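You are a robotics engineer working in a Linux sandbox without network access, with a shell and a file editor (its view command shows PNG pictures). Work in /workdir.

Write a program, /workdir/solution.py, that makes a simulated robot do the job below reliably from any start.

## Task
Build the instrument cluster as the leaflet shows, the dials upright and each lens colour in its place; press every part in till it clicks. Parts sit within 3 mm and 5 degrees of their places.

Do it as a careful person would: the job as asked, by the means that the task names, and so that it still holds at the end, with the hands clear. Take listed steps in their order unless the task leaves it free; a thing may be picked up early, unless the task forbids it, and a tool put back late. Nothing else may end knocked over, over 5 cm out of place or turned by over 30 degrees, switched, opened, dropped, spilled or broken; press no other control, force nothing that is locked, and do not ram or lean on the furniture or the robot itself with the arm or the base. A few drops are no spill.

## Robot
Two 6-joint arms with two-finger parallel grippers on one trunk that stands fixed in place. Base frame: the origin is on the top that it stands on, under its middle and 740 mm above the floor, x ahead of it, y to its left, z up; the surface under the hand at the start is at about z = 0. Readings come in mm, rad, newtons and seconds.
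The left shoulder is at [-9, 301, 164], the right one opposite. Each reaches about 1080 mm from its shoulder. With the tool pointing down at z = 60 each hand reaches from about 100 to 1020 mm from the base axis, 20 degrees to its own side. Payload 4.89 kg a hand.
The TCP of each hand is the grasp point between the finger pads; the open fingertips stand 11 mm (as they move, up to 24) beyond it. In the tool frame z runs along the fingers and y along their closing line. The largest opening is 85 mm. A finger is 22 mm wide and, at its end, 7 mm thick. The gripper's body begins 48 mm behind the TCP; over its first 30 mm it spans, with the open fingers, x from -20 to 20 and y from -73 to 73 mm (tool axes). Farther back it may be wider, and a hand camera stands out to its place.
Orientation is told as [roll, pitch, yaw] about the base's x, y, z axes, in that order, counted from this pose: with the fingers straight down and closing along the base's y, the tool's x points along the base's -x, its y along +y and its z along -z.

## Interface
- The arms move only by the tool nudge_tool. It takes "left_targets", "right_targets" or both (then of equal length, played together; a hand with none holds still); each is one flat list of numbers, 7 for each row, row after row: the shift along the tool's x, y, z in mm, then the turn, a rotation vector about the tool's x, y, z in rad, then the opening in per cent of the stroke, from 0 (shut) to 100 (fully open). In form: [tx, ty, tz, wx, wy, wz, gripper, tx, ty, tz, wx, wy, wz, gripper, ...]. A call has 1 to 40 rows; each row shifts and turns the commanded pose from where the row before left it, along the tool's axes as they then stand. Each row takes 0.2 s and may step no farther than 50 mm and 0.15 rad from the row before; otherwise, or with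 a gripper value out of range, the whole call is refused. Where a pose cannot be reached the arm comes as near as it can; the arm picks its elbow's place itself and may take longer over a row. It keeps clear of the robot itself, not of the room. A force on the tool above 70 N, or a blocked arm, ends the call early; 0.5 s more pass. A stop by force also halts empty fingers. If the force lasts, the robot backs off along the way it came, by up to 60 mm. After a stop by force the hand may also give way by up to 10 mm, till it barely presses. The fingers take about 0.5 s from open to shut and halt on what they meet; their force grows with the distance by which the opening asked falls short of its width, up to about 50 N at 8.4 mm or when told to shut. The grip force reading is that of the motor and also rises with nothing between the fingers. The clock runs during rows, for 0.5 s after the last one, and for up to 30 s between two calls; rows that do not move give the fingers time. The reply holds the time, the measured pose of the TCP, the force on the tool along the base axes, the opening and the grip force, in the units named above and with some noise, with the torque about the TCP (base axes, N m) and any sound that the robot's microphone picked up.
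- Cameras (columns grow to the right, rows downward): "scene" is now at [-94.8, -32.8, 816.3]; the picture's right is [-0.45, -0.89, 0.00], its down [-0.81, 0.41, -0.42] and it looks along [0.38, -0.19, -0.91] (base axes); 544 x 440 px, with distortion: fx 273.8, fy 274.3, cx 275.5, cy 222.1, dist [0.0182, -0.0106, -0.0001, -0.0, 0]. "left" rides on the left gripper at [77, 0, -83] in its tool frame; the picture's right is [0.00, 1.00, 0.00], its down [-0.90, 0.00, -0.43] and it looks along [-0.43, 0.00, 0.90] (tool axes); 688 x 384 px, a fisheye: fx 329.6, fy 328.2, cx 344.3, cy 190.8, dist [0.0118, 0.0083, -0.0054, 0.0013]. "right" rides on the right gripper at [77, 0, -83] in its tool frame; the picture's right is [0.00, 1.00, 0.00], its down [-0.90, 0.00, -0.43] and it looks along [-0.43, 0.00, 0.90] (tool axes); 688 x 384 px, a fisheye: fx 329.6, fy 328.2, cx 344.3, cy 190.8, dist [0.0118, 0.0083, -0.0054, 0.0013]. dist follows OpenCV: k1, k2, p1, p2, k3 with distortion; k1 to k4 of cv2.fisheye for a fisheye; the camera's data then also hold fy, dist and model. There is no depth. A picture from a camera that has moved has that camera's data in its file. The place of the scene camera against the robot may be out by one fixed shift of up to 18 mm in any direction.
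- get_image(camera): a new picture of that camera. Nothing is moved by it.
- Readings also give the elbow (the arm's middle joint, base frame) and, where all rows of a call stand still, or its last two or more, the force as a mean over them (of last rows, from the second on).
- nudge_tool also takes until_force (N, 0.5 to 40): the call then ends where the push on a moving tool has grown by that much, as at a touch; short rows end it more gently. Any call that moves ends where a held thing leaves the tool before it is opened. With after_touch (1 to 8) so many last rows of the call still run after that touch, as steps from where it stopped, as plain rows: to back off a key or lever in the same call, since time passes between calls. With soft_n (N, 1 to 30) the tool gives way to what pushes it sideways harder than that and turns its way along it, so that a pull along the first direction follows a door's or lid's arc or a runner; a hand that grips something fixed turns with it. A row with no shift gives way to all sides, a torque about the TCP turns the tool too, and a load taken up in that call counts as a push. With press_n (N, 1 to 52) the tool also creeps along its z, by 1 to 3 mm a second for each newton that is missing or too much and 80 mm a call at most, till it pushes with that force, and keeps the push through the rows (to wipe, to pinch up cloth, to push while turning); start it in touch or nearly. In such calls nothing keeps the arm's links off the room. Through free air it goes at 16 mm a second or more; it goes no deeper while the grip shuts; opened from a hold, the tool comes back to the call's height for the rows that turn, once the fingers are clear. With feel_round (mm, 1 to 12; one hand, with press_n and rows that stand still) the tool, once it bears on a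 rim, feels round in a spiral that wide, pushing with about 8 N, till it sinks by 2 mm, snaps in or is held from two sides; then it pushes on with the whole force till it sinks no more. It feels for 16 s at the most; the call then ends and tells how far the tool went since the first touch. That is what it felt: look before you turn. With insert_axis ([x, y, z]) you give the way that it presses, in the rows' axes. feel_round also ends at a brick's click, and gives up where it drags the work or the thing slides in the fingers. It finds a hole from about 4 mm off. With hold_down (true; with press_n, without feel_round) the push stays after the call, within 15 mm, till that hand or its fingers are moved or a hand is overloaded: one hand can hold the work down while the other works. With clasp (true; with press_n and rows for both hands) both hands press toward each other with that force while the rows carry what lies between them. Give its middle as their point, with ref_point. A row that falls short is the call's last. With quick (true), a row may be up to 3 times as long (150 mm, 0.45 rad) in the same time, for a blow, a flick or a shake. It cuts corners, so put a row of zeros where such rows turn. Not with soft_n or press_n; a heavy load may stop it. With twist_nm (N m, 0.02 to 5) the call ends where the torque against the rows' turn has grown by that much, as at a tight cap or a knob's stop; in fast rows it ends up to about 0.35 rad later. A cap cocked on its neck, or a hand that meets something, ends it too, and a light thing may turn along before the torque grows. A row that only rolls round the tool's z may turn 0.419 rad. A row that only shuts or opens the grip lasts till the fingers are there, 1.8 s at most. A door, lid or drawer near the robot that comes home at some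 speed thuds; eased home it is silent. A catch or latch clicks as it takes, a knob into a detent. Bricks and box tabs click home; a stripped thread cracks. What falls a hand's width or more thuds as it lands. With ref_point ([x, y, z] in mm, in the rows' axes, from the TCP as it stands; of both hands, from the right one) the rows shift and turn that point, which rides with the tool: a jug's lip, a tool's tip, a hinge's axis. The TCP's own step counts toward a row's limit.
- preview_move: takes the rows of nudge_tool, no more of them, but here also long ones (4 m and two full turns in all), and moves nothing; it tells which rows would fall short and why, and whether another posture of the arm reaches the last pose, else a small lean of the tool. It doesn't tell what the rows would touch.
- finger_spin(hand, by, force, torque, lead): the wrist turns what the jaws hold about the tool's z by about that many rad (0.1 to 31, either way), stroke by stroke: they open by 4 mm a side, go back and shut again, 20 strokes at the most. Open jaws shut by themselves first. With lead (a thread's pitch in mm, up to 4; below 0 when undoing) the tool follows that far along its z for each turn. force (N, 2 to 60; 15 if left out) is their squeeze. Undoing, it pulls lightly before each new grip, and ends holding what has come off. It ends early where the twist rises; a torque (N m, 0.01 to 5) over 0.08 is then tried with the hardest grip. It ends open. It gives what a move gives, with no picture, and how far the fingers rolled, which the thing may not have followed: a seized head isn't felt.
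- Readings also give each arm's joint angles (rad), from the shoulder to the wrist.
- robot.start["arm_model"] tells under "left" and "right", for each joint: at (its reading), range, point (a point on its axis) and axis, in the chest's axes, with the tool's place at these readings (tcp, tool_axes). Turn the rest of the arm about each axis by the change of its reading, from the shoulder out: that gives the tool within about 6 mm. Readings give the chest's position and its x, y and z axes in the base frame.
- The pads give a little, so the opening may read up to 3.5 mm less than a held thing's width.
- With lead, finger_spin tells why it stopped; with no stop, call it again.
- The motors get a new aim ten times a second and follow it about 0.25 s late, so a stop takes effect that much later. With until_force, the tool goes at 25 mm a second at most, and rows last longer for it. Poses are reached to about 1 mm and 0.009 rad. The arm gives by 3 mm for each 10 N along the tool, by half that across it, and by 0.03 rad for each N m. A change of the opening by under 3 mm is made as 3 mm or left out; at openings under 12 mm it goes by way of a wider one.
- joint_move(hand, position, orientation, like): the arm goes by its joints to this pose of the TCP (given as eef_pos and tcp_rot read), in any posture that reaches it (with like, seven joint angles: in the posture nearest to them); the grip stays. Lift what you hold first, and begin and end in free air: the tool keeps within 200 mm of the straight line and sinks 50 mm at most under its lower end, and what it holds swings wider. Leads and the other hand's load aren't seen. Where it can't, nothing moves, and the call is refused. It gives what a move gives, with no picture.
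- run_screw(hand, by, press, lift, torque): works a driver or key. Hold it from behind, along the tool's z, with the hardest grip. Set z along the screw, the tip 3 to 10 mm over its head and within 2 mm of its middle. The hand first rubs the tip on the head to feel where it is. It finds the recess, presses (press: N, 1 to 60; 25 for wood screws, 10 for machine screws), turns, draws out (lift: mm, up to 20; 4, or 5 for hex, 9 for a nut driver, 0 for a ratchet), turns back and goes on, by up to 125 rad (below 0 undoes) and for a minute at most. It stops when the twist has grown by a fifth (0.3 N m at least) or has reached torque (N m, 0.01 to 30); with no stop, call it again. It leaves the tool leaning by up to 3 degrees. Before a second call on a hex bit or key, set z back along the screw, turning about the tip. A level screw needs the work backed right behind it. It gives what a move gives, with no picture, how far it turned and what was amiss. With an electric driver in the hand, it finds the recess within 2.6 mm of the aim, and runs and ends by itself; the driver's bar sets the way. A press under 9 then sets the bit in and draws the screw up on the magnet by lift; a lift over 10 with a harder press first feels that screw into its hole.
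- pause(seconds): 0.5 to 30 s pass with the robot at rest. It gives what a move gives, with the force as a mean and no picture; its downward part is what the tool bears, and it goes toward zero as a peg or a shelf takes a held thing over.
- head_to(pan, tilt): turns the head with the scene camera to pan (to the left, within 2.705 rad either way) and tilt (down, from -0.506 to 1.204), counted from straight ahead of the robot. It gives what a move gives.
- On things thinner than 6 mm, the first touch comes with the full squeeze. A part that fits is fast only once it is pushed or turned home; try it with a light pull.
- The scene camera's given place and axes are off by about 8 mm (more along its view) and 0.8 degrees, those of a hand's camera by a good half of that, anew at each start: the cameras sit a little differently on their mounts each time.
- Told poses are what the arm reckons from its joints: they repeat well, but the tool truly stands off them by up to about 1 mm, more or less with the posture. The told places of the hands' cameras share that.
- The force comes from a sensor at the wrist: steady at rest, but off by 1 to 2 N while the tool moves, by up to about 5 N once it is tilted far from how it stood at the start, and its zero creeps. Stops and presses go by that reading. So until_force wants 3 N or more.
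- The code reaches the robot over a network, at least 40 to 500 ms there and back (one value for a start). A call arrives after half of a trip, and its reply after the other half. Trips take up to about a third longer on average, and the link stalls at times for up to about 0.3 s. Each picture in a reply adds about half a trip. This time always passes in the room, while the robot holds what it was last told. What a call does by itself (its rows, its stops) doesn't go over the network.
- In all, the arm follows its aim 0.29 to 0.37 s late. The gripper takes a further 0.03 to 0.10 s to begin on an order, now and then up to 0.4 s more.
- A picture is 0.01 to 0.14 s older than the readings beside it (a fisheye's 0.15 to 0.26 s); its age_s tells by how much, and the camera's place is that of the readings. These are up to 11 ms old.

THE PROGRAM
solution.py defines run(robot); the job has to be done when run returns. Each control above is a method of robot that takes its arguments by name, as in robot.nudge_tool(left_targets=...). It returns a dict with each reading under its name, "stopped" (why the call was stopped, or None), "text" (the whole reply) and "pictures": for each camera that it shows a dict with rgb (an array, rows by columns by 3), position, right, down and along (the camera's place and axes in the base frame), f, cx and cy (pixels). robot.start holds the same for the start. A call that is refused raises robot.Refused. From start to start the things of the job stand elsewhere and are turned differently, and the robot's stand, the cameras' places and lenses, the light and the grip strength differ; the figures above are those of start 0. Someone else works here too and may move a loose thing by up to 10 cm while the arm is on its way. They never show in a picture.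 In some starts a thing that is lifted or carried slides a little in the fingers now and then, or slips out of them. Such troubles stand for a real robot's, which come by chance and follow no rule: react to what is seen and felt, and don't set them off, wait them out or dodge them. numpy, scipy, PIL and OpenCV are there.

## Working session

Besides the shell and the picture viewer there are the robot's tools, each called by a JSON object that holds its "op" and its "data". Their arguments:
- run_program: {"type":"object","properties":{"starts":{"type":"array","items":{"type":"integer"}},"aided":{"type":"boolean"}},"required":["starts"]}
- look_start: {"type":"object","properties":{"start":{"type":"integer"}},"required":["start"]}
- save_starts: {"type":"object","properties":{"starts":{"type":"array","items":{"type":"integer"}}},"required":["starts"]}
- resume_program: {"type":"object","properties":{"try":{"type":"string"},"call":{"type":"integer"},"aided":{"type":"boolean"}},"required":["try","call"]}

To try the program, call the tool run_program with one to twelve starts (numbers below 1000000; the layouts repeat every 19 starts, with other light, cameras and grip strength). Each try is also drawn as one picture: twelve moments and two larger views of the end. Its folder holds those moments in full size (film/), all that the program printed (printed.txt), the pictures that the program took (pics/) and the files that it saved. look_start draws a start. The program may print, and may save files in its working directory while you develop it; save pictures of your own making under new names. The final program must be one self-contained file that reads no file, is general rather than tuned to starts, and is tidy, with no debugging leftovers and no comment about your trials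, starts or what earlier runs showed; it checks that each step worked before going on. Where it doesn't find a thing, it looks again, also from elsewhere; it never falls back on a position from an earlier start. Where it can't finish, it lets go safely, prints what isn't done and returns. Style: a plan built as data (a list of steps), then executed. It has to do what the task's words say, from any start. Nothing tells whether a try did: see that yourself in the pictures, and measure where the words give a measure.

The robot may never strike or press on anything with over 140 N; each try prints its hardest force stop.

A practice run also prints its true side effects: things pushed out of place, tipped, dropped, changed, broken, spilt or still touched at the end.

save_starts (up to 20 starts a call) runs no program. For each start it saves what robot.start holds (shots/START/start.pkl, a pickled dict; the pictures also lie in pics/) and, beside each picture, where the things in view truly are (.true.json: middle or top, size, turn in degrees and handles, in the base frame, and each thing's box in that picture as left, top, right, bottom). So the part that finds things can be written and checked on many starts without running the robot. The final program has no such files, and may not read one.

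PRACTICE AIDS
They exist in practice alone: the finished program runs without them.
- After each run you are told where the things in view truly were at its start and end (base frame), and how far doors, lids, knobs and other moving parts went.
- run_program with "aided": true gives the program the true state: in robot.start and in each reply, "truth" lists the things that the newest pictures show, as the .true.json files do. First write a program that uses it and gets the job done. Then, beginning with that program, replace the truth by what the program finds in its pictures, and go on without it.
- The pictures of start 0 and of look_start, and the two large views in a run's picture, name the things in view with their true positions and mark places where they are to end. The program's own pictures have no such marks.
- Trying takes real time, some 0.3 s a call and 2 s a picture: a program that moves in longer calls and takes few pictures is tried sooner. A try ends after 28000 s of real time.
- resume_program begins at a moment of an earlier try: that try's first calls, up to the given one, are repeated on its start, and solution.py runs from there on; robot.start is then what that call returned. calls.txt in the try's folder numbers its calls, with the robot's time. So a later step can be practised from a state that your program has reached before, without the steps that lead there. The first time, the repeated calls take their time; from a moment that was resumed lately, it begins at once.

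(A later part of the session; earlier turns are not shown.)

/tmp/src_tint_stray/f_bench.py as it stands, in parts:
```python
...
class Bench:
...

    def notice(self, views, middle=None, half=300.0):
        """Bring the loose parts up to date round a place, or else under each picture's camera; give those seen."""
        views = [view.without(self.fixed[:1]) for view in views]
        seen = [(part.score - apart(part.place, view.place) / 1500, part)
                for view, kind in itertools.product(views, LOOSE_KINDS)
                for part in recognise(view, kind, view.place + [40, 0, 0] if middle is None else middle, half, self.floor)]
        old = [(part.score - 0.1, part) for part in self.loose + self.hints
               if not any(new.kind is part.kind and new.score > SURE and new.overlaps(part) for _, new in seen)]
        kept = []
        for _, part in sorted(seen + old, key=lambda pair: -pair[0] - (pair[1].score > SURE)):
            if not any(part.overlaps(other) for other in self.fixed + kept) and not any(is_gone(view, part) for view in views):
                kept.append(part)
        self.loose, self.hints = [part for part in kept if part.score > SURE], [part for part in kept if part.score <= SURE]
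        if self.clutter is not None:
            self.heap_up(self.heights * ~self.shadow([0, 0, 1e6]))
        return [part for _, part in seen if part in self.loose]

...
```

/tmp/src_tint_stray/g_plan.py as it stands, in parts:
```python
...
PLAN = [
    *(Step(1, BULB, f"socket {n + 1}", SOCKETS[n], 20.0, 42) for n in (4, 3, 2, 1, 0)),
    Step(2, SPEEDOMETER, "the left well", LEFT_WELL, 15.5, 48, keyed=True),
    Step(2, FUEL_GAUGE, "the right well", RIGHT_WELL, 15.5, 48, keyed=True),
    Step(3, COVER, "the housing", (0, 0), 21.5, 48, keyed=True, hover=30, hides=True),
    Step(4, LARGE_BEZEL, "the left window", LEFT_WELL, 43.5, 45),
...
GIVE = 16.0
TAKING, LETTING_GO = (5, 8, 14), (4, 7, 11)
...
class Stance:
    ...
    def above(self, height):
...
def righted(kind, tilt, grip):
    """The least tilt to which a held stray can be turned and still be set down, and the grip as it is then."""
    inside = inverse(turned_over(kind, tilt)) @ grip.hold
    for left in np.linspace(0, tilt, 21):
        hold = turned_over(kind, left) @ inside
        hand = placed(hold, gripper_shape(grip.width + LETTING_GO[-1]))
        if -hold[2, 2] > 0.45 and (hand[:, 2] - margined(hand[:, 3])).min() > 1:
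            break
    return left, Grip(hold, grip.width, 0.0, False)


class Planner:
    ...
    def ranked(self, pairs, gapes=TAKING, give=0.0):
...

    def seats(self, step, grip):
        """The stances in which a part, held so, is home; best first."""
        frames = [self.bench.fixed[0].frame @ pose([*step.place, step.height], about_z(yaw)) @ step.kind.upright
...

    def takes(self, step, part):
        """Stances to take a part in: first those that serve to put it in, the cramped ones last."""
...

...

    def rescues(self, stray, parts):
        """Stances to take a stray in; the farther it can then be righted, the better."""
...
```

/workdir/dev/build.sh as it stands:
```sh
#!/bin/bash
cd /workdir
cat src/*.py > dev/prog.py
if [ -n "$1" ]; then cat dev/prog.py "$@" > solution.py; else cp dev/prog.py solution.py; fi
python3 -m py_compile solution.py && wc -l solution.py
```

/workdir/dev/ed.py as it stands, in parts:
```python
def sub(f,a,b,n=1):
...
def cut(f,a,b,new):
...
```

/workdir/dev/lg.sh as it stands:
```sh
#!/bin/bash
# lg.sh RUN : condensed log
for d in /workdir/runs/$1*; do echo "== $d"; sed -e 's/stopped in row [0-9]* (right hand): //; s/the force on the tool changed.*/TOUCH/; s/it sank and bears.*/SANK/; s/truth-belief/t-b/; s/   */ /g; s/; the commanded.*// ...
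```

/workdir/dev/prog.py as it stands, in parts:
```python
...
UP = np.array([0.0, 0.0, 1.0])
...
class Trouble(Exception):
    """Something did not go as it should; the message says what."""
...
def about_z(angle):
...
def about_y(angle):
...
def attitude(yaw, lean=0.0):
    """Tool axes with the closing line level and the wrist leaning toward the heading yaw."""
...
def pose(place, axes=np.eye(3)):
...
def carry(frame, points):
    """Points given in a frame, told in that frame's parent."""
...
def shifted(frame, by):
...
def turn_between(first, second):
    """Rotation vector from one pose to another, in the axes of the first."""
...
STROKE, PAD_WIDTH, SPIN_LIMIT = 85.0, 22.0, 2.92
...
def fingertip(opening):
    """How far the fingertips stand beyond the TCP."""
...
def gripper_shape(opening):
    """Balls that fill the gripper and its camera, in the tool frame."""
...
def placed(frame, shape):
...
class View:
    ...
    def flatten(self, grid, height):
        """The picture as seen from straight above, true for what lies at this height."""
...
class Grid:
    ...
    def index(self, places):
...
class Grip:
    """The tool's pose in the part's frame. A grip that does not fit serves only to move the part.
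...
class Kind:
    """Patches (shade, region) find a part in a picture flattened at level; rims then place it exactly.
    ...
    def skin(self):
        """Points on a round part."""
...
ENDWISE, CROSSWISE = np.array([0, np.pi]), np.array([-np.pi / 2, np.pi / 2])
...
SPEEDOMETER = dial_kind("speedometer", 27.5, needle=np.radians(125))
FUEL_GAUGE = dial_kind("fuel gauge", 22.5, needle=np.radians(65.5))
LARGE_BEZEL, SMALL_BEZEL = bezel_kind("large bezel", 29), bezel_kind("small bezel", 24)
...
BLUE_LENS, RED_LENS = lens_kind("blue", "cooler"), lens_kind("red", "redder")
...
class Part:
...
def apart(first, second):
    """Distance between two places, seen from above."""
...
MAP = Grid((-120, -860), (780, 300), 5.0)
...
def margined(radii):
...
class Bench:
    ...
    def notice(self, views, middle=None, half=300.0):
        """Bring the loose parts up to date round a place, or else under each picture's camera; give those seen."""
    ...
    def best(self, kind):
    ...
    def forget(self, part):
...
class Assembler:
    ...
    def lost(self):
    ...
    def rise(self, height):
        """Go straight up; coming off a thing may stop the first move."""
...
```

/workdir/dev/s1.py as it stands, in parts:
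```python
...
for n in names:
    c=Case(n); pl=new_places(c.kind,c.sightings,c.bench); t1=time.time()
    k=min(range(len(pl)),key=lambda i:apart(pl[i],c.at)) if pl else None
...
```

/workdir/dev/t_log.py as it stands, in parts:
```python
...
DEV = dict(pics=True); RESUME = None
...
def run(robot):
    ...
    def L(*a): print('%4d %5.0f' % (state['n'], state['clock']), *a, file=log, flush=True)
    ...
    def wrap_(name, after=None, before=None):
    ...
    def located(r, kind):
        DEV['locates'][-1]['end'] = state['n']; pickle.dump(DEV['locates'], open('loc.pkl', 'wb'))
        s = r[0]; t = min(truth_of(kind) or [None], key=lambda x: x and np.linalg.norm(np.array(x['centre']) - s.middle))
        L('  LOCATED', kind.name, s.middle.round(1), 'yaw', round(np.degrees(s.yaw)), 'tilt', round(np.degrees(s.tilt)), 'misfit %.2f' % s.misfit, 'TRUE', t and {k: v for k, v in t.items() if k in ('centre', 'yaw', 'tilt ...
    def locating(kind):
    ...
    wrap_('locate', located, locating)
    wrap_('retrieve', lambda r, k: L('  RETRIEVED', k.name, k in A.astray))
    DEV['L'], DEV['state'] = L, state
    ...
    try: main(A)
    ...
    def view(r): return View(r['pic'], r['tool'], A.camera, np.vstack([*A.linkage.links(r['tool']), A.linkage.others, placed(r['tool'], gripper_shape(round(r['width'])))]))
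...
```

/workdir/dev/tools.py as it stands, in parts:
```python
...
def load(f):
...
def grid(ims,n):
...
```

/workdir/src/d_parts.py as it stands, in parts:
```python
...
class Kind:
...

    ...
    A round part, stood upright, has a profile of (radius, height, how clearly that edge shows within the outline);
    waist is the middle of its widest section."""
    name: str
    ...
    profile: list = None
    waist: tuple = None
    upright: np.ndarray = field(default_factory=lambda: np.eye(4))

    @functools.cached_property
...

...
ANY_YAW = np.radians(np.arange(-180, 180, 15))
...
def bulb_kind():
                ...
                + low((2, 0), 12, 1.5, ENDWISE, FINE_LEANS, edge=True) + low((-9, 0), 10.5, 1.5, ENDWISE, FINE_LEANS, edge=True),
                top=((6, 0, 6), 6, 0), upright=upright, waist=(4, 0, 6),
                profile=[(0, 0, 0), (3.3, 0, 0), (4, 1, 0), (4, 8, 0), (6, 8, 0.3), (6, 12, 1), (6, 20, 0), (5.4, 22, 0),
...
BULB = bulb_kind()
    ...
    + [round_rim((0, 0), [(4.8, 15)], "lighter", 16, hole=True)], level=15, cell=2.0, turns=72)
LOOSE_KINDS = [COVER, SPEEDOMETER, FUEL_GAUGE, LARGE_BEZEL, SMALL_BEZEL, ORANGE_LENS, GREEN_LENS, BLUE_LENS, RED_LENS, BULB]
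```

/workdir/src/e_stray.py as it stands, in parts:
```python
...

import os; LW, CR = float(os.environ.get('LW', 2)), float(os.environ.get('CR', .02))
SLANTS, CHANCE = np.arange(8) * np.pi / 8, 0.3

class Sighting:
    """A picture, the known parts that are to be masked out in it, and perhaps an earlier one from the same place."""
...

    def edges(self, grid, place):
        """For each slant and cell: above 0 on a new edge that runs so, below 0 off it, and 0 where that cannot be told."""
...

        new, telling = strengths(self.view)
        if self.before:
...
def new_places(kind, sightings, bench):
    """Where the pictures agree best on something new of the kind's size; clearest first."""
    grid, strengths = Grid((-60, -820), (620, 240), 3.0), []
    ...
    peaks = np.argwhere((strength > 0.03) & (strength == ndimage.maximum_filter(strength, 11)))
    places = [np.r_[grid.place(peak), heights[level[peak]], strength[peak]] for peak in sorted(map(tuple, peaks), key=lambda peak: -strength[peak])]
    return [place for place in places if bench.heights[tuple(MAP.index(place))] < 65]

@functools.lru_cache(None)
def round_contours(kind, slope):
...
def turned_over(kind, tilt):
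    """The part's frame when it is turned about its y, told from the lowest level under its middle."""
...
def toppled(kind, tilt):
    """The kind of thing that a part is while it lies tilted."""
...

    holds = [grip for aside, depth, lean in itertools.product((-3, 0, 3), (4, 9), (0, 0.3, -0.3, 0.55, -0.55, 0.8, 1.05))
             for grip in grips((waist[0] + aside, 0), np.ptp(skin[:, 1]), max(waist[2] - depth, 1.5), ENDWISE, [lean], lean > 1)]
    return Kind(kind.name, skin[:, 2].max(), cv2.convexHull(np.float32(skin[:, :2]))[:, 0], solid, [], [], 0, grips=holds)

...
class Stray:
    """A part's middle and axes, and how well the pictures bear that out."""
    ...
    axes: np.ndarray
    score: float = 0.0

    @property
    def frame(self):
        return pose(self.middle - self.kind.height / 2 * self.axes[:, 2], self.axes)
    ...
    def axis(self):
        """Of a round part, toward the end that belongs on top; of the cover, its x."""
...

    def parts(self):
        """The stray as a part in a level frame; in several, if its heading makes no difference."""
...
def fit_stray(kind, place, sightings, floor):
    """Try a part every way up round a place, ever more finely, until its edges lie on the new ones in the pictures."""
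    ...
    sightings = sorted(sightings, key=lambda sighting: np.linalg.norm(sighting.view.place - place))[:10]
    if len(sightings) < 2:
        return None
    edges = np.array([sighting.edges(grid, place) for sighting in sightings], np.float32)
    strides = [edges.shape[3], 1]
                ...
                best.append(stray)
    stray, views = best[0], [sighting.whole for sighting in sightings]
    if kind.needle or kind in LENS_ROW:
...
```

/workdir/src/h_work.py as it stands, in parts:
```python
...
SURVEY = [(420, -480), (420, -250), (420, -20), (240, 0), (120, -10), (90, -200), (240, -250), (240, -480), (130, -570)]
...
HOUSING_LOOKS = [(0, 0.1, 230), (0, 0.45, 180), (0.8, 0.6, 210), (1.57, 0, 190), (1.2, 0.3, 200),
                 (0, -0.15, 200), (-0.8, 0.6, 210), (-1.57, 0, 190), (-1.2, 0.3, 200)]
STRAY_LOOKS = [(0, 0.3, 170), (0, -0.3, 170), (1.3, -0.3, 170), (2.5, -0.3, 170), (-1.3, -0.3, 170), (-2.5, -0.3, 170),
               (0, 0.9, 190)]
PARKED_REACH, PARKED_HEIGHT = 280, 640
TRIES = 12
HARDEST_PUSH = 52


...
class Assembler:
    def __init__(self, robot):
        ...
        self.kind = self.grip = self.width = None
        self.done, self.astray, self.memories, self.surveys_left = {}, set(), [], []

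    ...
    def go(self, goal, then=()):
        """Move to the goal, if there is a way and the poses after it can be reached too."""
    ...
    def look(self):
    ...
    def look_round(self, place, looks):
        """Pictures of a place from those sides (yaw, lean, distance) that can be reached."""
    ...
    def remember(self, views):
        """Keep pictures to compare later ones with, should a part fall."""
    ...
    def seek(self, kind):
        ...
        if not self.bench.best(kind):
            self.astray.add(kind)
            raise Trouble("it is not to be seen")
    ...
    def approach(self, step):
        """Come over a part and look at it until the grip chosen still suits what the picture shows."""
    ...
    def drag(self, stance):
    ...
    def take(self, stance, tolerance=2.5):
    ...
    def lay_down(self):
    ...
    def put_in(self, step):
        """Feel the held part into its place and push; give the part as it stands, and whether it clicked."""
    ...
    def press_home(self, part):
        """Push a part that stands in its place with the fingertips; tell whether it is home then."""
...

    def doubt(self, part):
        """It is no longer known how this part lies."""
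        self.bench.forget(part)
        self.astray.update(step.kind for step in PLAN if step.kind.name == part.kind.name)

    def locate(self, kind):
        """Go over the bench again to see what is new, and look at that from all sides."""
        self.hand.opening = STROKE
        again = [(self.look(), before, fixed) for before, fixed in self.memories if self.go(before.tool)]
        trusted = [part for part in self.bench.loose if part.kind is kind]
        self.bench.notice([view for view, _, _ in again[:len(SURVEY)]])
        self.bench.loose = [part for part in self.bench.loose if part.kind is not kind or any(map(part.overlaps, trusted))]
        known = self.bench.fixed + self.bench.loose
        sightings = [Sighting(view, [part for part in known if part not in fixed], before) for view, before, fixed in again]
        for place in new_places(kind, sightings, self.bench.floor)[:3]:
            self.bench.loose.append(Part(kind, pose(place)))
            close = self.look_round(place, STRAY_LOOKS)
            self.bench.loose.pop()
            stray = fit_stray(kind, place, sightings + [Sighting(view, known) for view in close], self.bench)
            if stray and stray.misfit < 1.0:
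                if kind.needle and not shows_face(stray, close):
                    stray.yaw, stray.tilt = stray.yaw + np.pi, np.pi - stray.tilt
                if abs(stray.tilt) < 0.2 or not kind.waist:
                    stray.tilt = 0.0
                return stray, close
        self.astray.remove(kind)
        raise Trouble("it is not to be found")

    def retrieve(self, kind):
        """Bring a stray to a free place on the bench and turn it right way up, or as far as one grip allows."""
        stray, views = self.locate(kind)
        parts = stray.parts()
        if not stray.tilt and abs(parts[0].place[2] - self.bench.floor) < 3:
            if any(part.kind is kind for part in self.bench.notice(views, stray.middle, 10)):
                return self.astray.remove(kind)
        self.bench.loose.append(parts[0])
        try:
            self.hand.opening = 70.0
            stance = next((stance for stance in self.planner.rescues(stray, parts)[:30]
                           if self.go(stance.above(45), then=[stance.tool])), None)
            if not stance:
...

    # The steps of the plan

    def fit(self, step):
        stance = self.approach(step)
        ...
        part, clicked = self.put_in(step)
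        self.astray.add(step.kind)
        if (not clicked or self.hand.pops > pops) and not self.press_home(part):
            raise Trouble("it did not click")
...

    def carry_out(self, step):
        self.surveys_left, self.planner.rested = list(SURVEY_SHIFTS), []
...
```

```bash
cd /workdir/dev; python3 - <<'E'
from ed import *
f='e_stray.py'
sub(f,"import os; LW, CR = float(os.environ.get('LW', 2)), float(os.environ.get('CR', .02))\n","")
cut(f,"    def edges(self, grid, place):","        new, telling",'''    def edges(self, grid, place, lightness):
        """For each slant and cell: above 0 on a new edge that runs so, below 0 off it, 0 where that cannot be told."""
        def strengths(view):
            colours, clear = view.flatten(grid, place[2])
            pixel = np.linalg.norm(view.place - place) / view.focal[0] / grid.cell
            colours = np.float32(np.tanh(colours * [0.5, 1, 1]) * [2 * lightness, 1, 1] * pixel)
            along_x, along_y = np.gradient(cv2.GaussianBlur(colours, (0, 0), 1.0), axis=(0, 1))
            slopes = np.float32([np.linalg.norm(along_y * np.cos(slant) - along_x * np.sin(slant), axis=-1)
                                 for slant in SLANTS])
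            crest = ndimage.maximum_filter(slopes.max(0), 2 * round(2 * pixel) + 1) + 1e-9
            grain = 0.007 + 0.013 * lightness
            return np.maximum(slopes - 0.5 * np.roll(slopes, 4, 0), 0) ** 2 / crest / (crest + grain), clear

''')
sub(f,"sighting.edges(grid, place) for","sighting.edges(grid, place, kind.lightness) for")
sub('d_parts.py',"    waist: tuple = None\n","    waist: tuple = None\n    lightness: float = 1.0\n")
sub('d_parts.py',"upright=upright, waist=(4, 0, 6),","upright=upright, waist=(4, 0, 6), lightness=0.12,")
sub('d_parts.py','''waist is the middle of its widest section."""''','''waist is the middle of its widest section, and lightness tells how much that counts beside colour in its edges."""''')
cut(f,"    places = [np.r_[grid.place(peak)","@functools.lru_cache(None)",'''    found = [(np.r_[grid.place(peak), heights[level[peak]]], strength[peak]) for peak in map(tuple, peaks)]
    return sorted((pair for pair in found if bench.heights[tuple(MAP.index(pair[0]))] < 65), key=lambda pair: -pair[1])


''')
sub(f,'''"""Where the pictures agree best on something new of the kind's size; clearest first."""''','''"""Where the pictures agree on something new of the kind's size, and how well; clearest first."""''')
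sub(f,"""    def parts(self):""","""    def sits_in(self, seat, keyed):
        \"\"\"Whether it stands in its seat, so that only the push is missing.\"\"\"
        offset = self.middle - carry(seat.frame, self.kind.height / 2 * UP)
        straight = np.linalg.norm(turn_between(seat.frame, self.frame)) < 0.13 if keyed else self.axis[2] > 0.97
        return straight and np.hypot(*offset[:2]) < 3 and offset[2] < 8

    def parts(self):""")
f='g_plan.py'
cut(f,"    def seats(self, step, grip):","    def takes(",'''    def seat(self, step, yaw=0.0):
        """A step's part as it stands when it is home."""
        place = pose([*step.place, step.height], about_z(yaw))
        return Part(step.kind, self.bench.fixed[0].frame @ place @ step.kind.upright)

    def seats(self, step, grip):
        """The stances in which a part, held so, is home; best first."""
        return self.ranked([(self.seat(step, yaw), grip) for yaw in ([0.0] if step.keyed else ANY_YAW)], LETTING_GO, GIVE)

''')
f='h_work.py'
cut(f,"    def doubt(self, part):","    # The steps of the plan",'''    def doubt(self, part):
        """It is no longer known how this part lies."""
        self.bench.forget(part)
        self.astray[KINDS[part.kind.name]] = carry(part.frame, part.kind.height / 2 * UP)

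    def inspect(self, kind, place, sightings=()):
        """Look at a place from all sides, and tell how a part of this kind lies there if it does."""
        known = list(self.bench.loose)
        self.bench.loose.append(Part(kind, pose(place)))
        try:
            close = [Sighting(view, known) for view in self.look_round(place, STRAY_LOOKS)]
        finally:
            self.bench.loose = known
        return fit_stray(kind, place, [*sightings, *close], self.bench.floor)

    def search(self, kind):
        """Go over the bench again to see what is new, and inspect what looks most like the part."""
        self.hand.opening = STROKE
        again = [(self.look(), before, fixed) for before, fixed in self.memories if self.go(before.tool)]
        trusted = [part for part in self.bench.loose if part.kind is kind]
        self.bench.notice([view for view, _, _ in again[:len(SURVEY)]])
        self.bench.loose = [part for part in self.bench.loose if part.kind is not kind or any(map(part.overlaps, trusted))]
        known = self.bench.fixed + self.bench.loose
        sightings = [Sighting(view, [part for part in known if part not in fixed], before) for view, before, fixed in again]
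        leads = []
        for place, newness in new_places(kind, sightings, self.bench)[:6]:
            guess = fit_stray(kind, place, sightings, self.bench.floor)
            bonus = 6 * min(newness, 0.3) - 2 * sum(apart(place, other) < 20 for other in self.vain)
            leads.append((guess.score + bonus, bonus, place))
        strays = []
        for _, bonus, place in sorted(leads, key=lambda lead: -lead[0])[:3]:
            stray = self.inspect(kind, place, sightings)
            strays.append((stray.score + bonus, stray))
            if stray.score > PLAIN_FIT:
                return stray
        return max((pair for pair in strays if pair[0] > 0.3), key=lambda pair: pair[0], default=(0, None))[1]

    def locate(self, kind):
        if self.astray[kind] is not None:
            stray = self.inspect(kind, self.astray[kind])
            if stray.score > PLAIN_FIT:
                return stray
        stray = self.search(kind)
        if not stray:
            del self.astray[kind]
            raise Trouble("it is not to be found")
        return stray

    def retrieve(self, kind):
        """Push a stray home if it fell into a seat of its kind. Else see to it that it lies as it should on the bench."""
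        stray = self.locate(kind)
        self.astray[kind] = stray.middle
        for step in (step for step in PLAN if step.kind is kind and step not in self.done):
            seat = self.planner.seat(step)
            if stray.sits_in(seat, step.keyed) and self.press_home(seat):
                return self.tick_off(step, seat)
        if not stray.tilt and stray.lowest < self.bench.floor + 3:
            if any(part.kind is kind for part in self.bench.notice(stray.views[:4], stray.middle, 10)):
                del self.astray[kind]
                return
        self.rescue(stray)

    def rescue(self, stray):
        """Bring a stray to a free place on the bench and turn it right way up, or as far as one grip allows."""
        parts = stray.parts()
        self.vain.append(stray.middle)
        self.bench.loose.append(parts[0])
        try:
            self.hand.opening = 70.0
            stance = next((stance for stance in self.planner.rescues(stray, parts)[:30]
                           if self.go(stance.above(45), then=[stance.tool])), None)
            if not stance:
                raise Trouble("the hand cannot get at it")
            self.take(stance, tolerance=6)
        finally:
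            self.bench.forget(parts[0])
        self.vain.clear()
        if stray.tilt:
            left, self.grip = righted(stray.kind, stray.tilt, self.grip)
            self.kind = toppled(stray.kind, left)
        self.doubt(self.lay_down())

''')
cut(f,"    def fit(self, step):","    def carry_out(",'''    def tick_off(self, step, part):
        del self.astray[step.kind]
        self.bench.fixed.append(part)
        self.done[step] = part
        if step.hides:
            del self.memories[len(SURVEY):]
            self.remember(self.look_round(self.bench.fixed[0].place + 30 * UP, HOUSING_LOOKS[:4]))

    def fit(self, step):
        stance = self.approach(step)
        if stance.grip.drag is not None:
            return self.drag(stance)
        self.take(stance)
        if not self.grip.fits:
            return self.lay_down()
        pops = self.hand.pops
        part, clicked = self.put_in(step)
        self.doubt(part)
        if (not clicked or self.hand.pops > pops) and not self.press_home(part):
            raise Trouble("it did not click")
        self.tick_off(step, part)
        if self.hand.pops > pops:
            for other, neighbour in list(self.done.items())[:-1]:
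                if other.picture == step.picture and not self.press_home(neighbour):
                    self.bench.fixed.remove(self.done.pop(other))
                    self.doubt(neighbour)

''')
sub(f,"self.astray.add(step.kind)\n                self.rise","self.astray[step.kind] = None\n                self.rise")
sub(f,"self.astray.add(kind)","self.astray[kind] = None")
sub(f,"self.done, self.astray, self.memories, self.surveys_left = {}, set(), [], []","self.done, self.astray, self.memories, self.surveys_left, self.vain = {}, {}, [], [], []")
sub(f,"TRIES = 12\n","TRIES = 12\nPLAIN_FIT = 1.8\n")
sub('d_parts.py',"RED_LENS, BULB]\n","RED_LENS, BULB]\nKINDS = {kind.name: kind for kind in LOOSE_KINDS}\n")
f='e_stray.py'
sub(f,"    score: float = 0.0\n\n    @property\n    def frame","    score: float = -np.inf\n    views: list = None\n\n    @property\n    def frame")
sub(f,"""    if len(sightings) < 2:
        return None
""","""    if len(sightings) < 2:
        return Stray(kind, place, np.eye(3))
""")
sub(f,"stray, views = best[0], [sighting.whole for sighting in sightings]","views = [sighting.whole for sighting in sightings]\n    stray = replace(best[0], views=views)")
sub('../dev/s1.py',"pl=new_places(c.kind,c.sightings,c.bench);","pl=[np.r_[a,b] for a,b in new_places(c.kind,c.sightings,c.bench)];")
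sub('../dev/t_log.py',"s = r[0]; t =","s = r; t =")
sub('../dev/t_log.py',"'yaw', round(np.degrees(s.yaw)), 'tilt', round(np.degrees(s.tilt)), 'misfit %.2f' % s.misfit","'axis', s.axis.round(2), 'tilt', round(np.degrees(s.tilt)), 'score %.1f' % s.score")
sub('../dev/t_log.py',"wrap_('retrieve',","wrap_('search', before=lambda k: L('  SEARCH', k.name)); wrap_('retrieve',")
E
./build.sh; grep -n "astray" ../src/*.py | wc -l; python3 s1.py 21_10 21_11 25_00 26_00 20_07 | sed "s/ tell[-0-9.]*//"; sed -n 1,60p ../runs/037_start25/printed.txt | tail -5; python3 -c "
import pickle;S=pickle.load(open('/workdir/runs/033_start96/states.pkl','rb'));print([(n,s['step']) for n,s in S.items()])"
```

```text
1788 solution.py
11
7_21_10 blue len r0 0.69 0.63 0.51 [0 0 2] t143/143 sc2.3 [] 1s
7_21_11 blue len r0 0.72 0.64 0.51 [0 1 1] t94/90 sc3.0 [] 1s
7_25_00 bulb r0 0.29 [-1  0  1] t83/90 sc-0.1 [] 2s
7_26_00 bulb r0 0.29 [0 0 1] t90/90 sc4.0 [] 2s
7_20_07 cover r0 0.37 [ 0  0 -3] t-5/3 sc0.8 [] 2s
The orange lens for hole 5: stopped in row 3 (right hand): the held thing left the tool; the commanded pose is now the measured one.
The orange lens for hole 5: it is not to be found.
The orange lens for hole 5: it does not enter.
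The orange lens for hole 5: it is not to be found.
calls 2184 clock 3795.9 cpu 665
[(72, 0), (115, 1), (151, 2), (183, 3), (222, 4), (259, 5), (294, 6), (309, 7), (359, 8), (381, 9), (397, 10), (418, 11), (436, 12), (456, 13), (472, 14)]
```

```bash
cd /workdir/dev
cat > t_topple.py <<'E'


def _topple(A):
    """turn parts over on the bench by inverting the belief, then let the program right them"""
    L = DEV['L']; names = DEV.get('kinds', ['red lens', 'small bezel', 'fuel gauge'])
    PLAN[:] = [next(s for s in PLAN if s.kind.name == n) for n in names]
    def carrying(step):
        kind = step.kind; A.planner.rested = []; A.doubt(A.bench.best(kind)); flips = DEV.get('flips', 2)
        for k in range(DEV.get('rounds', 7)):
            try:
                if A.grip: A.doubt(A.lay_down()); continue
                if flips:
                    s = A.locate(kind); A.astray[kind] = s.middle; s.axes = s.axes @ about_y(np.pi / 2 if kind is BULB and not s.tilt else np.pi)
                    if s.tilt and not (kind is BULB and flips < 2): flips -= 1; L('  DROP flip', round(np.degrees(s.tilt))); A.rescue(s); continue
                    flips = 0
                A.retrieve(kind)
            except Trouble as t:
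                print(kind.name, t)
                if A.lost(): A.kind = A.grip = None; A.astray[kind] = None
                A.rise(30)
            if kind not in A.astray: break
        else: L('GAVE UP')
        A.done[step] = None; A.astray.clear()
    A.carry_out = carrying
DEV['setup'] = _topple
E
./build.sh dev/t_log.py dev/t_topple.py
```

```text
1920 solution.py
```

{"op": "run_program", "data": {"starts": [96], "aided": true}}

```text
start 96: the program crashed; ended at 660 s after 383 calls; force stops 0; side effects: none; picture: runs/038_start96/film.png
truly, at the start (base frame, mm): warning bulb middle [372.0, -549.0, 6.0], turned 87.0 degrees; warning bulb middle [137.0, -163.0, 6.0], turned -65.0 degrees; warning bulb middle [178.0, -226.0, 6.0], turned 170.0 degrees; warning bulb middle [222.0, -374.0, 6.0], turned 46.0 degrees; warning bulb middle [131.0, -326.0, 6.0], turned -70.0 degrees; speedometer middle [221.0, -161.0, 13.0], turned -116.0 degrees; fuel gauge middle [340.0, -258.0, 13.0], turned 54.0 degrees; cluster cover middle [107.0, -567.0, 20.0], turned 175.0 degrees; large bezel middle [338.0, -163.0, 7.0], turned 163.0 degrees; small bezel middle [387.0, -409.0, 7.0], turned -114.0 degrees; orange lens middle [124.0, -281.0, 8.0], turned -69.0 degrees; green lens middle [345.0, -588.0, 8.0], turned -179.0 degrees; blue lens middle [268.0, -647.0, 8.0], turned 17.0 degrees; red lens middle [397.0, -659.0, 8.0], turned 10.0 degrees; orange lens middle [421.0, -545.0, 8.0], turned -163.0 degrees; clutch spring middle [183.0, -891.0, 12.0], turned -90.0 degrees
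truly, at the end (base frame, mm): warning bulb middle [372.0, -549.0, 6.0], turned 87.0 degrees; warning bulb middle [137.0, -163.0, 6.0], turned -65.0 degrees; warning bulb middle [178.0, -226.0, 6.0], turned 170.0 degrees; warning bulb middle [222.0, -374.0, 6.0], turned 46.0 degrees; warning bulb middle [131.0, -326.0, 6.0], turned -70.0 degrees; speedometer middle [221.0, -161.0, 13.0], turned -116.0 degrees; fuel gauge middle [340.0, -258.0, 13.0], turned 54.0 degrees; cluster cover middle [107.0, -567.0, 20.0], turned 175.0 degrees; large bezel middle [338.0, -163.0, 7.0], turned 163.0 degrees; small bezel middle [388.0, -413.0, 7.0], turned -117.0 degrees; orange lens middle [124.0, -281.0, 8.0], turned -69.0 degrees; green lens middle [345.0, -588.0, 8.0], turned -179.0 degrees; blue lens middle [268.0, -647.0, 8.0], turned 17.0 degrees; red lens middle [400.0, -465.0, 8.0], turned -23.0 degrees; orange lens middle [421.0, -545.0, 8.0], turned -163.0 degrees; leaflet middle [565.0, -422.0, 133.0], turned -92.0 degrees
red lens stopped in row 27 (right hand): the held thing left the tool; the commanded pose is now the measured one
red lens the fingers came down on something
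red lens the fingers came down on something
red lens the fingers came down on something
red lens the fingers came down on something
calls 383 clock 660.2 cpu 64
Traceback (most recent call last):
  File "solution.py", line 1873, in run
    try: main(A)
         ~~~~^^^
  File "solution.py", line 1895, in main
    plain_run(A.robot)
    ~~~~~~~~~^^^^^^^^^
  File "solution.py", line 1782, in run
    assembler.carry_out(next(step for step in PLAN if step not in assembler.done))
    ~~~~~~~~~~~~~~~~~~~^^^^^^^^^^^^^^^^^^^^^^^^^^^^^^^^^^^^^^^^^^^^^^^^^^^^^^^^^^^
  File "solution.py", line 1903, in carrying
    kind = step.kind; A.planner.rested = []; A.doubt(A.bench.best(kind)); flips = DEV.get('flips', 2)
                                             ~~~~~~~^^^^^^^^^^^^^^^^^^^^
  File "solution.py", line 1641, in doubt
    self.astray[KINDS[part.kind.name]] = carry(part.frame, part.kind.height / 2 * UP)
                                               ^^^^^^^^^^
AttributeError: 'NoneType' object has no attribute 'frame'
```

```bash
cd /workdir; dev/lg.sh 038 | cut -c1-220 | tail -50
```

```text
== /workdir/runs/038_start96
 1 3 SURVEY
 59 69 preview: right hand would fall short: row 9, 10, 11, 12 (row 9: the arm would meet the robot's body; short by 15.0 mm and 0.087 rad; no cle
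 60 69 preview: right hand would fall short: row 9, 10, 11, 12 (row 9: the arm would meet the robot's body; short by 15.0 mm and 0.087 rad; no cle
   (3 previews)
 73 88 LOCATE red lens cpu 24
 93 136 LOCATED red lens [ 397.6 -658.4 8.5] axis [-0.04 -0.04 1. ] tilt 0 score 4.5 TRUE {'centre': [397.0, -659.0, 8.0], 'yaw': 10.0, 'tilt': 0, 'foot_top_z': [0.0, 16.0]} cpu 25
 93 136 DROP flip 177
 99 150 gripped 21.6
 101 156 {} [ 392.5 -369.5 50.3] F [1. 0. 1.] w 0.0 [] the held thing left the tool
 101 156 SAY red lens the held thing left the tool
 102 158 LOCATE red lens cpu 27
 102 158 SEARCH red lens
 190 296 LOCATED red lens [ 396.5 -413.6 19.3] axis [ 0.04 -0.04 -1. ] tilt 177 score 4.3 TRUE {'centre': [397.0, -414.0, 21.0], 'yaw': 16.0, 'tilt': 177, 'foot_top_z': [12.0, 30.0]} cpu 51
 190 296 LOCATE red lens cpu 51
 210 330 LOCATED red lens [ 396.5 -413.6 19.3] axis [ 0.11 0. -0.99] tilt 174 score 3.0 TRUE {'centre': [397.0, -414.0, 21.0], 'yaw': 16.0, 'tilt': 177, 'foot_top_z': [12.0, 30.0]} cpu 52
 217 353 gripped 20.7
 222 364 {'until_force': 5} [ 399.8 -359.7 29.6] F [ 1. -1. 1.] w 20.7 [] TOUCH
 222 364 lowered at [ 400 -380 1] az-90 lean0.00 w22 fit0 edge0 room5.0 free40 miss [-0.2 0.1 -0.1]
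 222 364 release miss [-0.1 0. -0.1] F [ 1. -1. 1.]
 224 367 RETRIEVED red lens True
 224 367 LOCATE red lens cpu 55
 248 406 LOCATED red lens [ 399.3 -378.8 11.2] axis [-0.15 -0.99 0.04] tilt 88 score 2.4 TRUE {'centre': [399.0, -379.0, 11.0], 'yaw': 172.0, 'tilt': 90, 'foot_top_z': [-3.0, 25.0]} cpu 56
 254 424 {'until_force': 5} [ 397. -395.4 39.1] F [ 0. -0. 1.] w 36.4 [] TOUCH
 254 424 SAY red lens the fingers came down on something
 255 425 LOCATE red lens cpu 57
 279 464 LOCATED red lens [ 399.3 -378.8 11.2] axis [-0.16 -0.99 0.04] tilt 88 score 2.4 TRUE {'centre': [399.0, -379.0, 11.0], 'yaw': 172.0, 'tilt': 90, 'foot_top_z': [-3.0, 25.0]} cpu 58
 284 476 {'until_force': 5} [ 396.9 -396.9 35.3] F [ 1. -1. 1.] w 36.0 [] TOUCH
 284 476 SAY red lens the fingers came down on something
 285 477 LOCATE red lens cpu 59
 309 516 LOCATED red lens [ 399.1 -378.8 11.2] axis [-0.2 -0.98 0.08] tilt 85 score 2.5 TRUE {'centre': [399.0, -379.0, 11.0], 'yaw': 172.0, 'tilt': 90, 'foot_top_z': [-3.0, 25.0]} cpu 60
 314 527 {'until_force': 5} [ 396.9 -390.4 38.8] F [1. 0. 1.] w 36.0 [] TOUCH
 314 527 SAY red lens the fingers came down on something
 315 528 LOCATE red lens cpu 60
 339 568 LOCATED red lens [ 399.1 -378.8 11.2] axis [-0.16 -0.99 0.04] tilt 88 score 2.4 TRUE {'centre': [399.0, -379.0, 11.0], 'yaw': 172.0, 'tilt': 90, 'foot_top_z': [-3.0, 25.0]} cpu 62
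 344 585 {'until_force': 5} [ 398.9 -380. 35.5] F [0. 0. 0.] w 36.4 [] TOUCH
 344 585 SAY red lens the fingers came down on something
 345 586 LOCATE red lens cpu 62
 369 624 LOCATED red lens [ 399.1 -378.8 11.2] axis [-0.16 -0.99 0.04] tilt 88 score 2.4 TRUE {'centre': [399.0, -379.0, 11.0], 'yaw': 172.0, 'tilt': 90, 'foot_top_z': [-3.0, 25.0]} cpu 64
 376 643 gripped 21.6
 381 657 {'until_force': 5} [ 400. -478.6 24. ] F [1. 0. 3.] w 21.6 [] TOUCH
 381 657 lowered at [ 400 -460 1] az-90 lean0.00 w22 fit0 edge0 room5.0 free40 miss [ 0.2 -0.3 -0.6]
 381 657 release miss [ 0.2 -0.3 -0.6] F [1. 0. 3.]
 383 660 RETRIEVED red lens True
 383 660 GAVE UP
 383 660 SAY calls 383 clock 660.2 cpu 64
```

```bash
cd /workdir/dev; python3 - <<'E'
from ed import *
sub('f_bench.py',"def notice(self, views, middle=None, half=300.0):","def notice(self, views, middle=None, half=300.0, kinds=LOOSE_KINDS):")
sub('f_bench.py',"itertools.product(views, LOOSE_KINDS)","itertools.product(views, kinds)")
cut('h_work.py',"        trusted = [part","        known = self.bench.fixed + self.bench.loose",'''        others = [other for other in LOOSE_KINDS if other not in self.astray]
        self.bench.notice([view for view, _, _ in again[:len(SURVEY)]], kinds=others)
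''')
E
./build.sh dev/t_log.py dev/t_topple.py
```

```text
1919 solution.py
```

{"op": "run_program", "data": {"starts": [84], "aided": true}}

```text
start 84: the program ran to its end; ended at 2072 s after 1329 calls; force stops 0; side effects: none; picture: runs/039_start84/film.png
truly, at the start (base frame, mm): warning bulb middle [132.0, -281.0, 6.0], turned -135.0 degrees; warning bulb middle [450.0, -268.0, 6.0], turned -133.0 degrees; warning bulb middle [250.0, -333.0, 6.0], turned 77.0 degrees; warning bulb middle [329.0, -65.0, 6.0], turned -62.0 degrees; warning bulb middle [179.0, -308.0, 6.0], turned 164.0 degrees; speedometer middle [210.0, -85.0, 13.0], turned -179.0 degrees; fuel gauge middle [440.0, 12.0, 13.0], turned 13.0 degrees; cluster cover middle [211.0, -461.0, 20.0], turned -125.0 degrees; large bezel middle [110.0, -19.0, 7.0], turned 40.0 degrees; small bezel middle [414.0, -86.0, 7.0], turned 152.0 degrees; orange lens middle [153.0, -223.0, 8.0], turned -123.0 degrees; green lens middle [443.0, -379.0, 8.0], turned 109.0 degrees; blue lens middle [252.0, -229.0, 8.0], turned -13.0 degrees; red lens middle [383.0, -494.0, 8.0], turned -39.0 degrees; orange lens middle [422.0, -437.0, 8.0], turned 14.0 degrees; clutch spring middle [337.0, -741.0, 12.0], turned -90.0 degrees
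truly, at the end (base frame, mm): warning bulb middle [132.0, -281.0, 6.0], turned -135.0 degrees; warning bulb middle [450.0, -268.0, 6.0], turned -133.0 degrees; warning bulb middle [250.0, -333.0, 6.0], turned 77.0 degrees; warning bulb middle [329.0, -65.0, 6.0], turned -62.0 degrees; warning bulb middle [179.0, -308.0, 6.0], turned 164.0 degrees; speedometer middle [210.0, -85.0, 13.0], turned -179.0 degrees; fuel gauge middle [440.0, 101.0, 13.0], turned 0.0 degrees; cluster cover middle [211.0, -461.0, 20.0], turned -125.0 degrees; large bezel middle [110.0, -19.0, 7.0], turned 40.0 degrees; small bezel middle [256.0, 79.0, 7.0], turned 60.0 degrees; orange lens middle [153.0, -223.0, 8.0], turned -123.0 degrees; green lens middle [443.0, -379.0, 8.0], turned 109.0 degrees; blue lens middle [246.0, -237.0, 8.0], turned -13.0 degrees; red lens middle [712.0, -555.0, 11.0], turned -10.0 degrees; orange lens middle [422.0, -437.0, 8.0], turned 14.0 degrees; footrest washer middle [396.0, 195.0, 12.0], turned -81.0 degrees
red lens the fingers closed to 0 mm instead of 22
red lens stopped in row 24 (right hand): the held thing left the tool; the commanded pose is now the measured one
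red lens the fingers closed to 0 mm instead of 22
red lens it is not to be found
small bezel it slipped out of the fingers
small bezel the fingers came down on something
small bezel stopped in row 4 (right hand): the held thing left the tool; the commanded pose is now the measured one
fuel gauge stopped in row 26 (right hand): the held thing left the tool; the commanded pose is now the measured one
calls 1329 clock 2072.0 cpu 263
```

```bash
cd /workdir; cat > dev/lt.sh <<'E'
#!/bin/bash
# lt.sh RUN : stray handling log
/workdir/dev/lg.sh $1 | grep -vE "preview|LOCATE [a-z]|release miss|TOUCH|RETRIEVED.*True|SURVEY" | sed -e "s/'foot_top_z'/z/; s/'centre'://; s/'//g; s/\.0\([],]\)/\1/g; s/ cpu [0-9]*$//; s/ fit0 edge0//; s/miss.*//" | cut -c1-170
E
chmod +x dev/lt.sh; dev/lt.sh 039
```

```text
== /workdir/runs/039_start84
 94 131 LOCATED red lens [ 383.5 -493.8 8.2] axis [-0.04 0. 1. ] tilt 0 score 4.4 TRUE { [383, -494, 8], yaw: -39, tilt: 0, z: [0, 16]}
 94 131 DROP flip 178
 101 153 gripped 21.3
 106 164 lowered at [ 380 -500 1] az-269 lean0.00 w22 room5.0 free32 
 128 197 LOCATED red lens [ 370.4 -495.4 11.2] axis [ 0.08 -1. 0. ] tilt 90 score 3.2 TRUE { [370, -496, 11], yaw: 5, tilt: 90, z: [-4, 26]}
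 128 197 DROP flip 90
 137 212 SAY red lens the fingers closed to 0 mm instead of 22
 158 244 SEARCH red lens
 250 380 LOCATED red lens [ 357.7 -501.5 11. ] axis [ 0.11 -0.99 0. ] tilt 90 score 4.4 TRUE { [357, -502, 11], yaw: -174, tilt: 90, z: [-3, 26]}
 257 400 gripped 20.7
 259 405 {} [ 459.8 -480.1 36.7] F [-1. -0. 0.] w 0.0 [] the held thing left the tool
 259 405 SAY red lens the held thing left the tool
 260 406 SEARCH red lens
 413 643 LOCATED red lens [ 251.7 -228. 10.5] axis [-0.22 -0.32 0.92] tilt 23 score 0.5 TRUE { [712, -555, 11], yaw: -10, tilt: 90, z: [-3, 25]}
 424 666 SAY red lens the fingers closed to 0 mm instead of 22
 452 705 SEARCH red lens
 551 848 SAY red lens it is not to be found
 572 880 LOCATED small bezel [414.1 -86.2 7.7] axis [0. 0. 1.] tilt 0 score 2.5 TRUE { [414, -86, 7], yaw: 152, tilt: 0, z: [0, 14]}
 572 880 DROP flip 180
 596 899 gripped 47.6
 599 907 lowered at [420 -80 1] az0 lean0.00 w48 room5.0 free40 
 621 940 SEARCH small bezel
 713 1076 LOCATED small bezel [424.7 -74.3 24.9] axis [-1. 0.04 0. ] tilt 90 score -0.3 TRUE { [425, -74, 24], yaw: 90, tilt: 90, z: [-9, 57]}
 713 1076 DROP flip 90
 719 1092 gripped 44.8
 727 1106 SAY small bezel it slipped out of the fingers
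 728 1108 SEARCH small bezel
 820 1242 LOCATED small bezel [411.8 161.8 7.9] axis [ 0. 0. -1.] tilt 180 score 2.9 TRUE { [412, 162, 7], yaw: -149, tilt: 180, z: [0, 14]}
 826 1258 SAY small bezel the fingers came down on something
 847 1289 LOCATED small bezel [412.3 161.8 7.9] axis [ 0. 0. -1.] tilt 180 score 3.2 TRUE { [412, 162, 7], yaw: -149, tilt: 180, z: [0, 14]}
 853 1305 gripped 45.9
 862 1321 lowered at [400 100 1] az89 lean0.00 w48 room5.0 free40 
 884 1356 SEARCH small bezel
 976 1492 LOCATED small bezel [452.8 202.2 7.9] axis [ 0. 0. -1.] tilt 180 score 3.4 TRUE { [453, 202, 7], yaw: 36, tilt: 180, z: [0, 14]}
 996 1512 gripped 46.5
 998 1514 {} [448.5 217.1 50.7] F [-0. -1. 1.] w 0.0 [] the held thing left the tool
 998 1514 SAY small bezel the held thing left the tool
 999 1515 SEARCH small bezel
1091 1652 LOCATED small bezel [463.3 175.2 7.9] axis [ 0. 0. -1.] tilt 180 score 3.3 TRUE { [453, 202, 7], yaw: 36, tilt: 180, z: [0, 14]}
1097 1670 gripped 47.9
1104 1682 lowered at [240 100 1] az-240 lean0.00 w48 room5.0 free40 
1135 1738 LOCATED small bezel [256.5 79.7 7.7] axis [0. 0. 1.] tilt 0 score 3.3 TRUE { [256, 79, 7], yaw: 60, tilt: 0, z: [0, 14]}
1135 1738 RETRIEVED small bezel False
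1155 1771 LOCATED fuel gauge [441.1 10.8 13.2] axis [0. 0. 1.] tilt 0 score 2.9 TRUE { [440, 12, 13], yaw: 13, tilt: 0, z: [0, 26]}
1155 1771 DROP flip 180
1162 1794 gripped 45.1
1166 1805 lowered at [440 20 1] az0 lean0.00 w45 room5.0 free40 
1188 1837 LOCATED fuel gauge [446.8 18. 23.7] axis [-1. 0. 0.] tilt 90 score 2.1 TRUE { [447, 18, 25], yaw: -90, tilt: 90, z: [0, 50]}
1188 1837 DROP flip 90
1195 1857 gripped 45.1
1197 1863 {} [438.8 121.6 39. ] F [-0. -0. 2.] w 6.7 [] the held thing left the tool
1197 1863 SAY fuel gauge the held thing left the tool
1198 1864 SEARCH fuel gauge
1294 2006 LOCATED fuel gauge [441. 67.4 23.5] axis [ 0. 1. -0.] tilt 90 score 1.5 TRUE { [441, 67, 25], yaw: -178, tilt: 90, z: [0, 49]}
1301 2021 gripped 45.1
1306 2033 lowered at [440 100 1] az-269 lean0.00 w45 room5.0 free40 
1328 2066 LOCATED fuel gauge [440.7 99.2 13.2] axis [0. 0. 1.] tilt 0 score 3.6 TRUE { [440, 101, 13], yaw: 0, tilt: 0, z: [0, 26]}
1328 2066 RETRIEVED fuel gauge False
1329 2072 SAY calls 1329 clock 2072.0
```

```bash
cd /workdir/dev; python3 - <<'E'
from ed import *
cut('e_stray.py',"    holds = [grip for aside","    return Kind(kind.name, skin",'''    def hold(lean, aside, depth):
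        """With the waist well within the pads, as far as the bench allows."""
        axes, tip = attitude(0 if lean[1] else np.pi, lean[0]), fingertip(width)
        tool = pose(waist - axes @ [aside, 0, tip - depth], axes)
        lowest = carry(tool, [[side * PAD_WIDTH / 2, 0, tip] for side in (-1, 1)])[:, 2].min()
        return Grip(shifted(tool, max(0, 1.5 - lowest) * UP), width, lean[0], False)

''')
cut('e_stray.py',"    def hold(lean, aside, depth):","    return Kind(kind.name, skin",'''    width, holds = np.ptp(skin[:, 1]), []
    for yaw, lean, aside, depth in itertools.product(ENDWISE, STRAY_LEANS, (-5.5, 0, 5.5), (5, 10)):
        axes, tip = attitude(yaw, lean), fingertip(width)
        tool = pose(waist - axes @ [aside, 0, tip - depth], axes)
        lacking = 1.5 - carry(tool, [[side * PAD_WIDTH / 2, 0, tip] for side in (-1, 1)])[:, 2].min()
        if lacking < 3.5:
            holds.append(Grip(shifted(tool, max(lacking, 0) * UP), width, lean, False))
''')
sub('e_stray.py',"SLANTS, CHANCE =","STRAY_LEANS = (0, 0.3, -0.3, 0.55, -0.55, 0.8, -0.75, 1.08)\nSLANTS, CHANCE =")
cut('g_plan.py',"    for left in np.linspace(0, tilt, 21):","    return left, Grip",'''    for left in np.linspace(0, tilt, 61):
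        hold = turned_over(kind, left) @ inside
        hand = placed(hold, gripper_shape(grip.width + LETTING_GO[-1]))
        if -hold[2, 2] > 0.3 and (hand[:, 2] - margined(hand[:, 3])).min() > -1:
            break
''')
E
./build.sh; cat > /tmp/r1.py <<'E'
import sys; sys.path.insert(0,'/workdir/dev')
from data import *
for k,t in ((RED_LENS,180),(RED_LENS,90),(RED_LENS,62),(SMALL_BEZEL,180),(LARGE_BEZEL,180),(SMALL_BEZEL,90),(FUEL_GAUGE,180),(SPEEDOMETER,180),(FUEL_GAUGE,90),(BULB,90),(BULB,-90)):
    t=np.radians(t); T=toppled(k,t); o={}
    for g in T.grips:
        hand=placed(g.hold,gripper_shape(g.width+5)); low=(hand[:,2]+4.5-margined(hand[:,3])).min()
        if low>1: l,gg=righted(k,t,g); o[g.lean]=min(o.get(g.lean,(999,)),(round(abs(np.degrees(l))),round(np.degrees(np.arccos(-gg.hold[2,2])))))
    print(k.name,round(np.degrees(t)),len(T.grips),o)
E
python3 /tmp/r1.py
```

```text
1793 solution.py
red lens 180 20 {0: (108, 72), 0.3: (126, 71), -0.3: (129, 34), 0.55: (111, 37), -0.55: (111, 37), 0.8: (99, 35), -0.75: (102, 35), 1.08: (87, 31)}
red lens 90 66 {0: (18, 72), 0.3: (21, 52), -0.3: (2, 71), 0.55: (7, 51), -0.55: (0, 58), 0.8: (0, 44), -0.75: (0, 47), 1.08: (0, 28)}
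red lens 62 66 {0: (0, 62), 0.3: (0, 45), -0.3: (0, 45), 0.55: (0, 30), -0.55: (0, 30), 0.8: (0, 16), -0.75: (0, 19), 1.08: (0, 0)}
small bezel 180 10 {0: (108, 72), 0.3: (111, 52), -0.3: (93, 70)}
large bezel 180 10 {0: (108, 72), 0.3: (111, 52), -0.3: (93, 70)}
small bezel 90 96 {0: (18, 72), 0.3: (21, 52), -0.3: (2, 71), 0.55: (7, 51), -0.55: (0, 58), 0.8: (0, 44), -0.75: (0, 47), 1.08: (0, 28)}
fuel gauge 180 82 {0: (108, 72), 0.3: (108, 55), -0.3: (93, 70), 0.55: (93, 55), -0.55: (78, 70), 0.8: (81, 53), -0.75: (66, 71), 1.08: (63, 55)}
speedometer 180 82 {0: (108, 72), 0.3: (105, 58), -0.3: (93, 70), 0.55: (93, 55), -0.55: (78, 70), 0.8: (78, 56), -0.75: (66, 71), 1.08: (63, 55)}
fuel gauge 90 96 {0: (18, 72), 0.3: (20, 53), -0.3: (2, 71), 0.55: (6, 52), -0.55: (0, 58), 0.8: (0, 44), -0.75: (0, 47), 1.08: (0, 28)}
bulb 90 30 {0: (20, 70), 0.3: (22, 50), -0.3: (3, 70), 0.55: (42, 16), -0.55: (42, 16), 0.8: (28, 16), -0.75: (32, 16), 1.08: (16, 12)}
bulb -90 90 {0: (20, 70), 0.3: (22, 50), -0.3: (3, 70), 0.55: (9, 49), -0.55: (0, 58), 0.8: (0, 44), -0.75: (0, 47), 1.08: (0, 28)}
```

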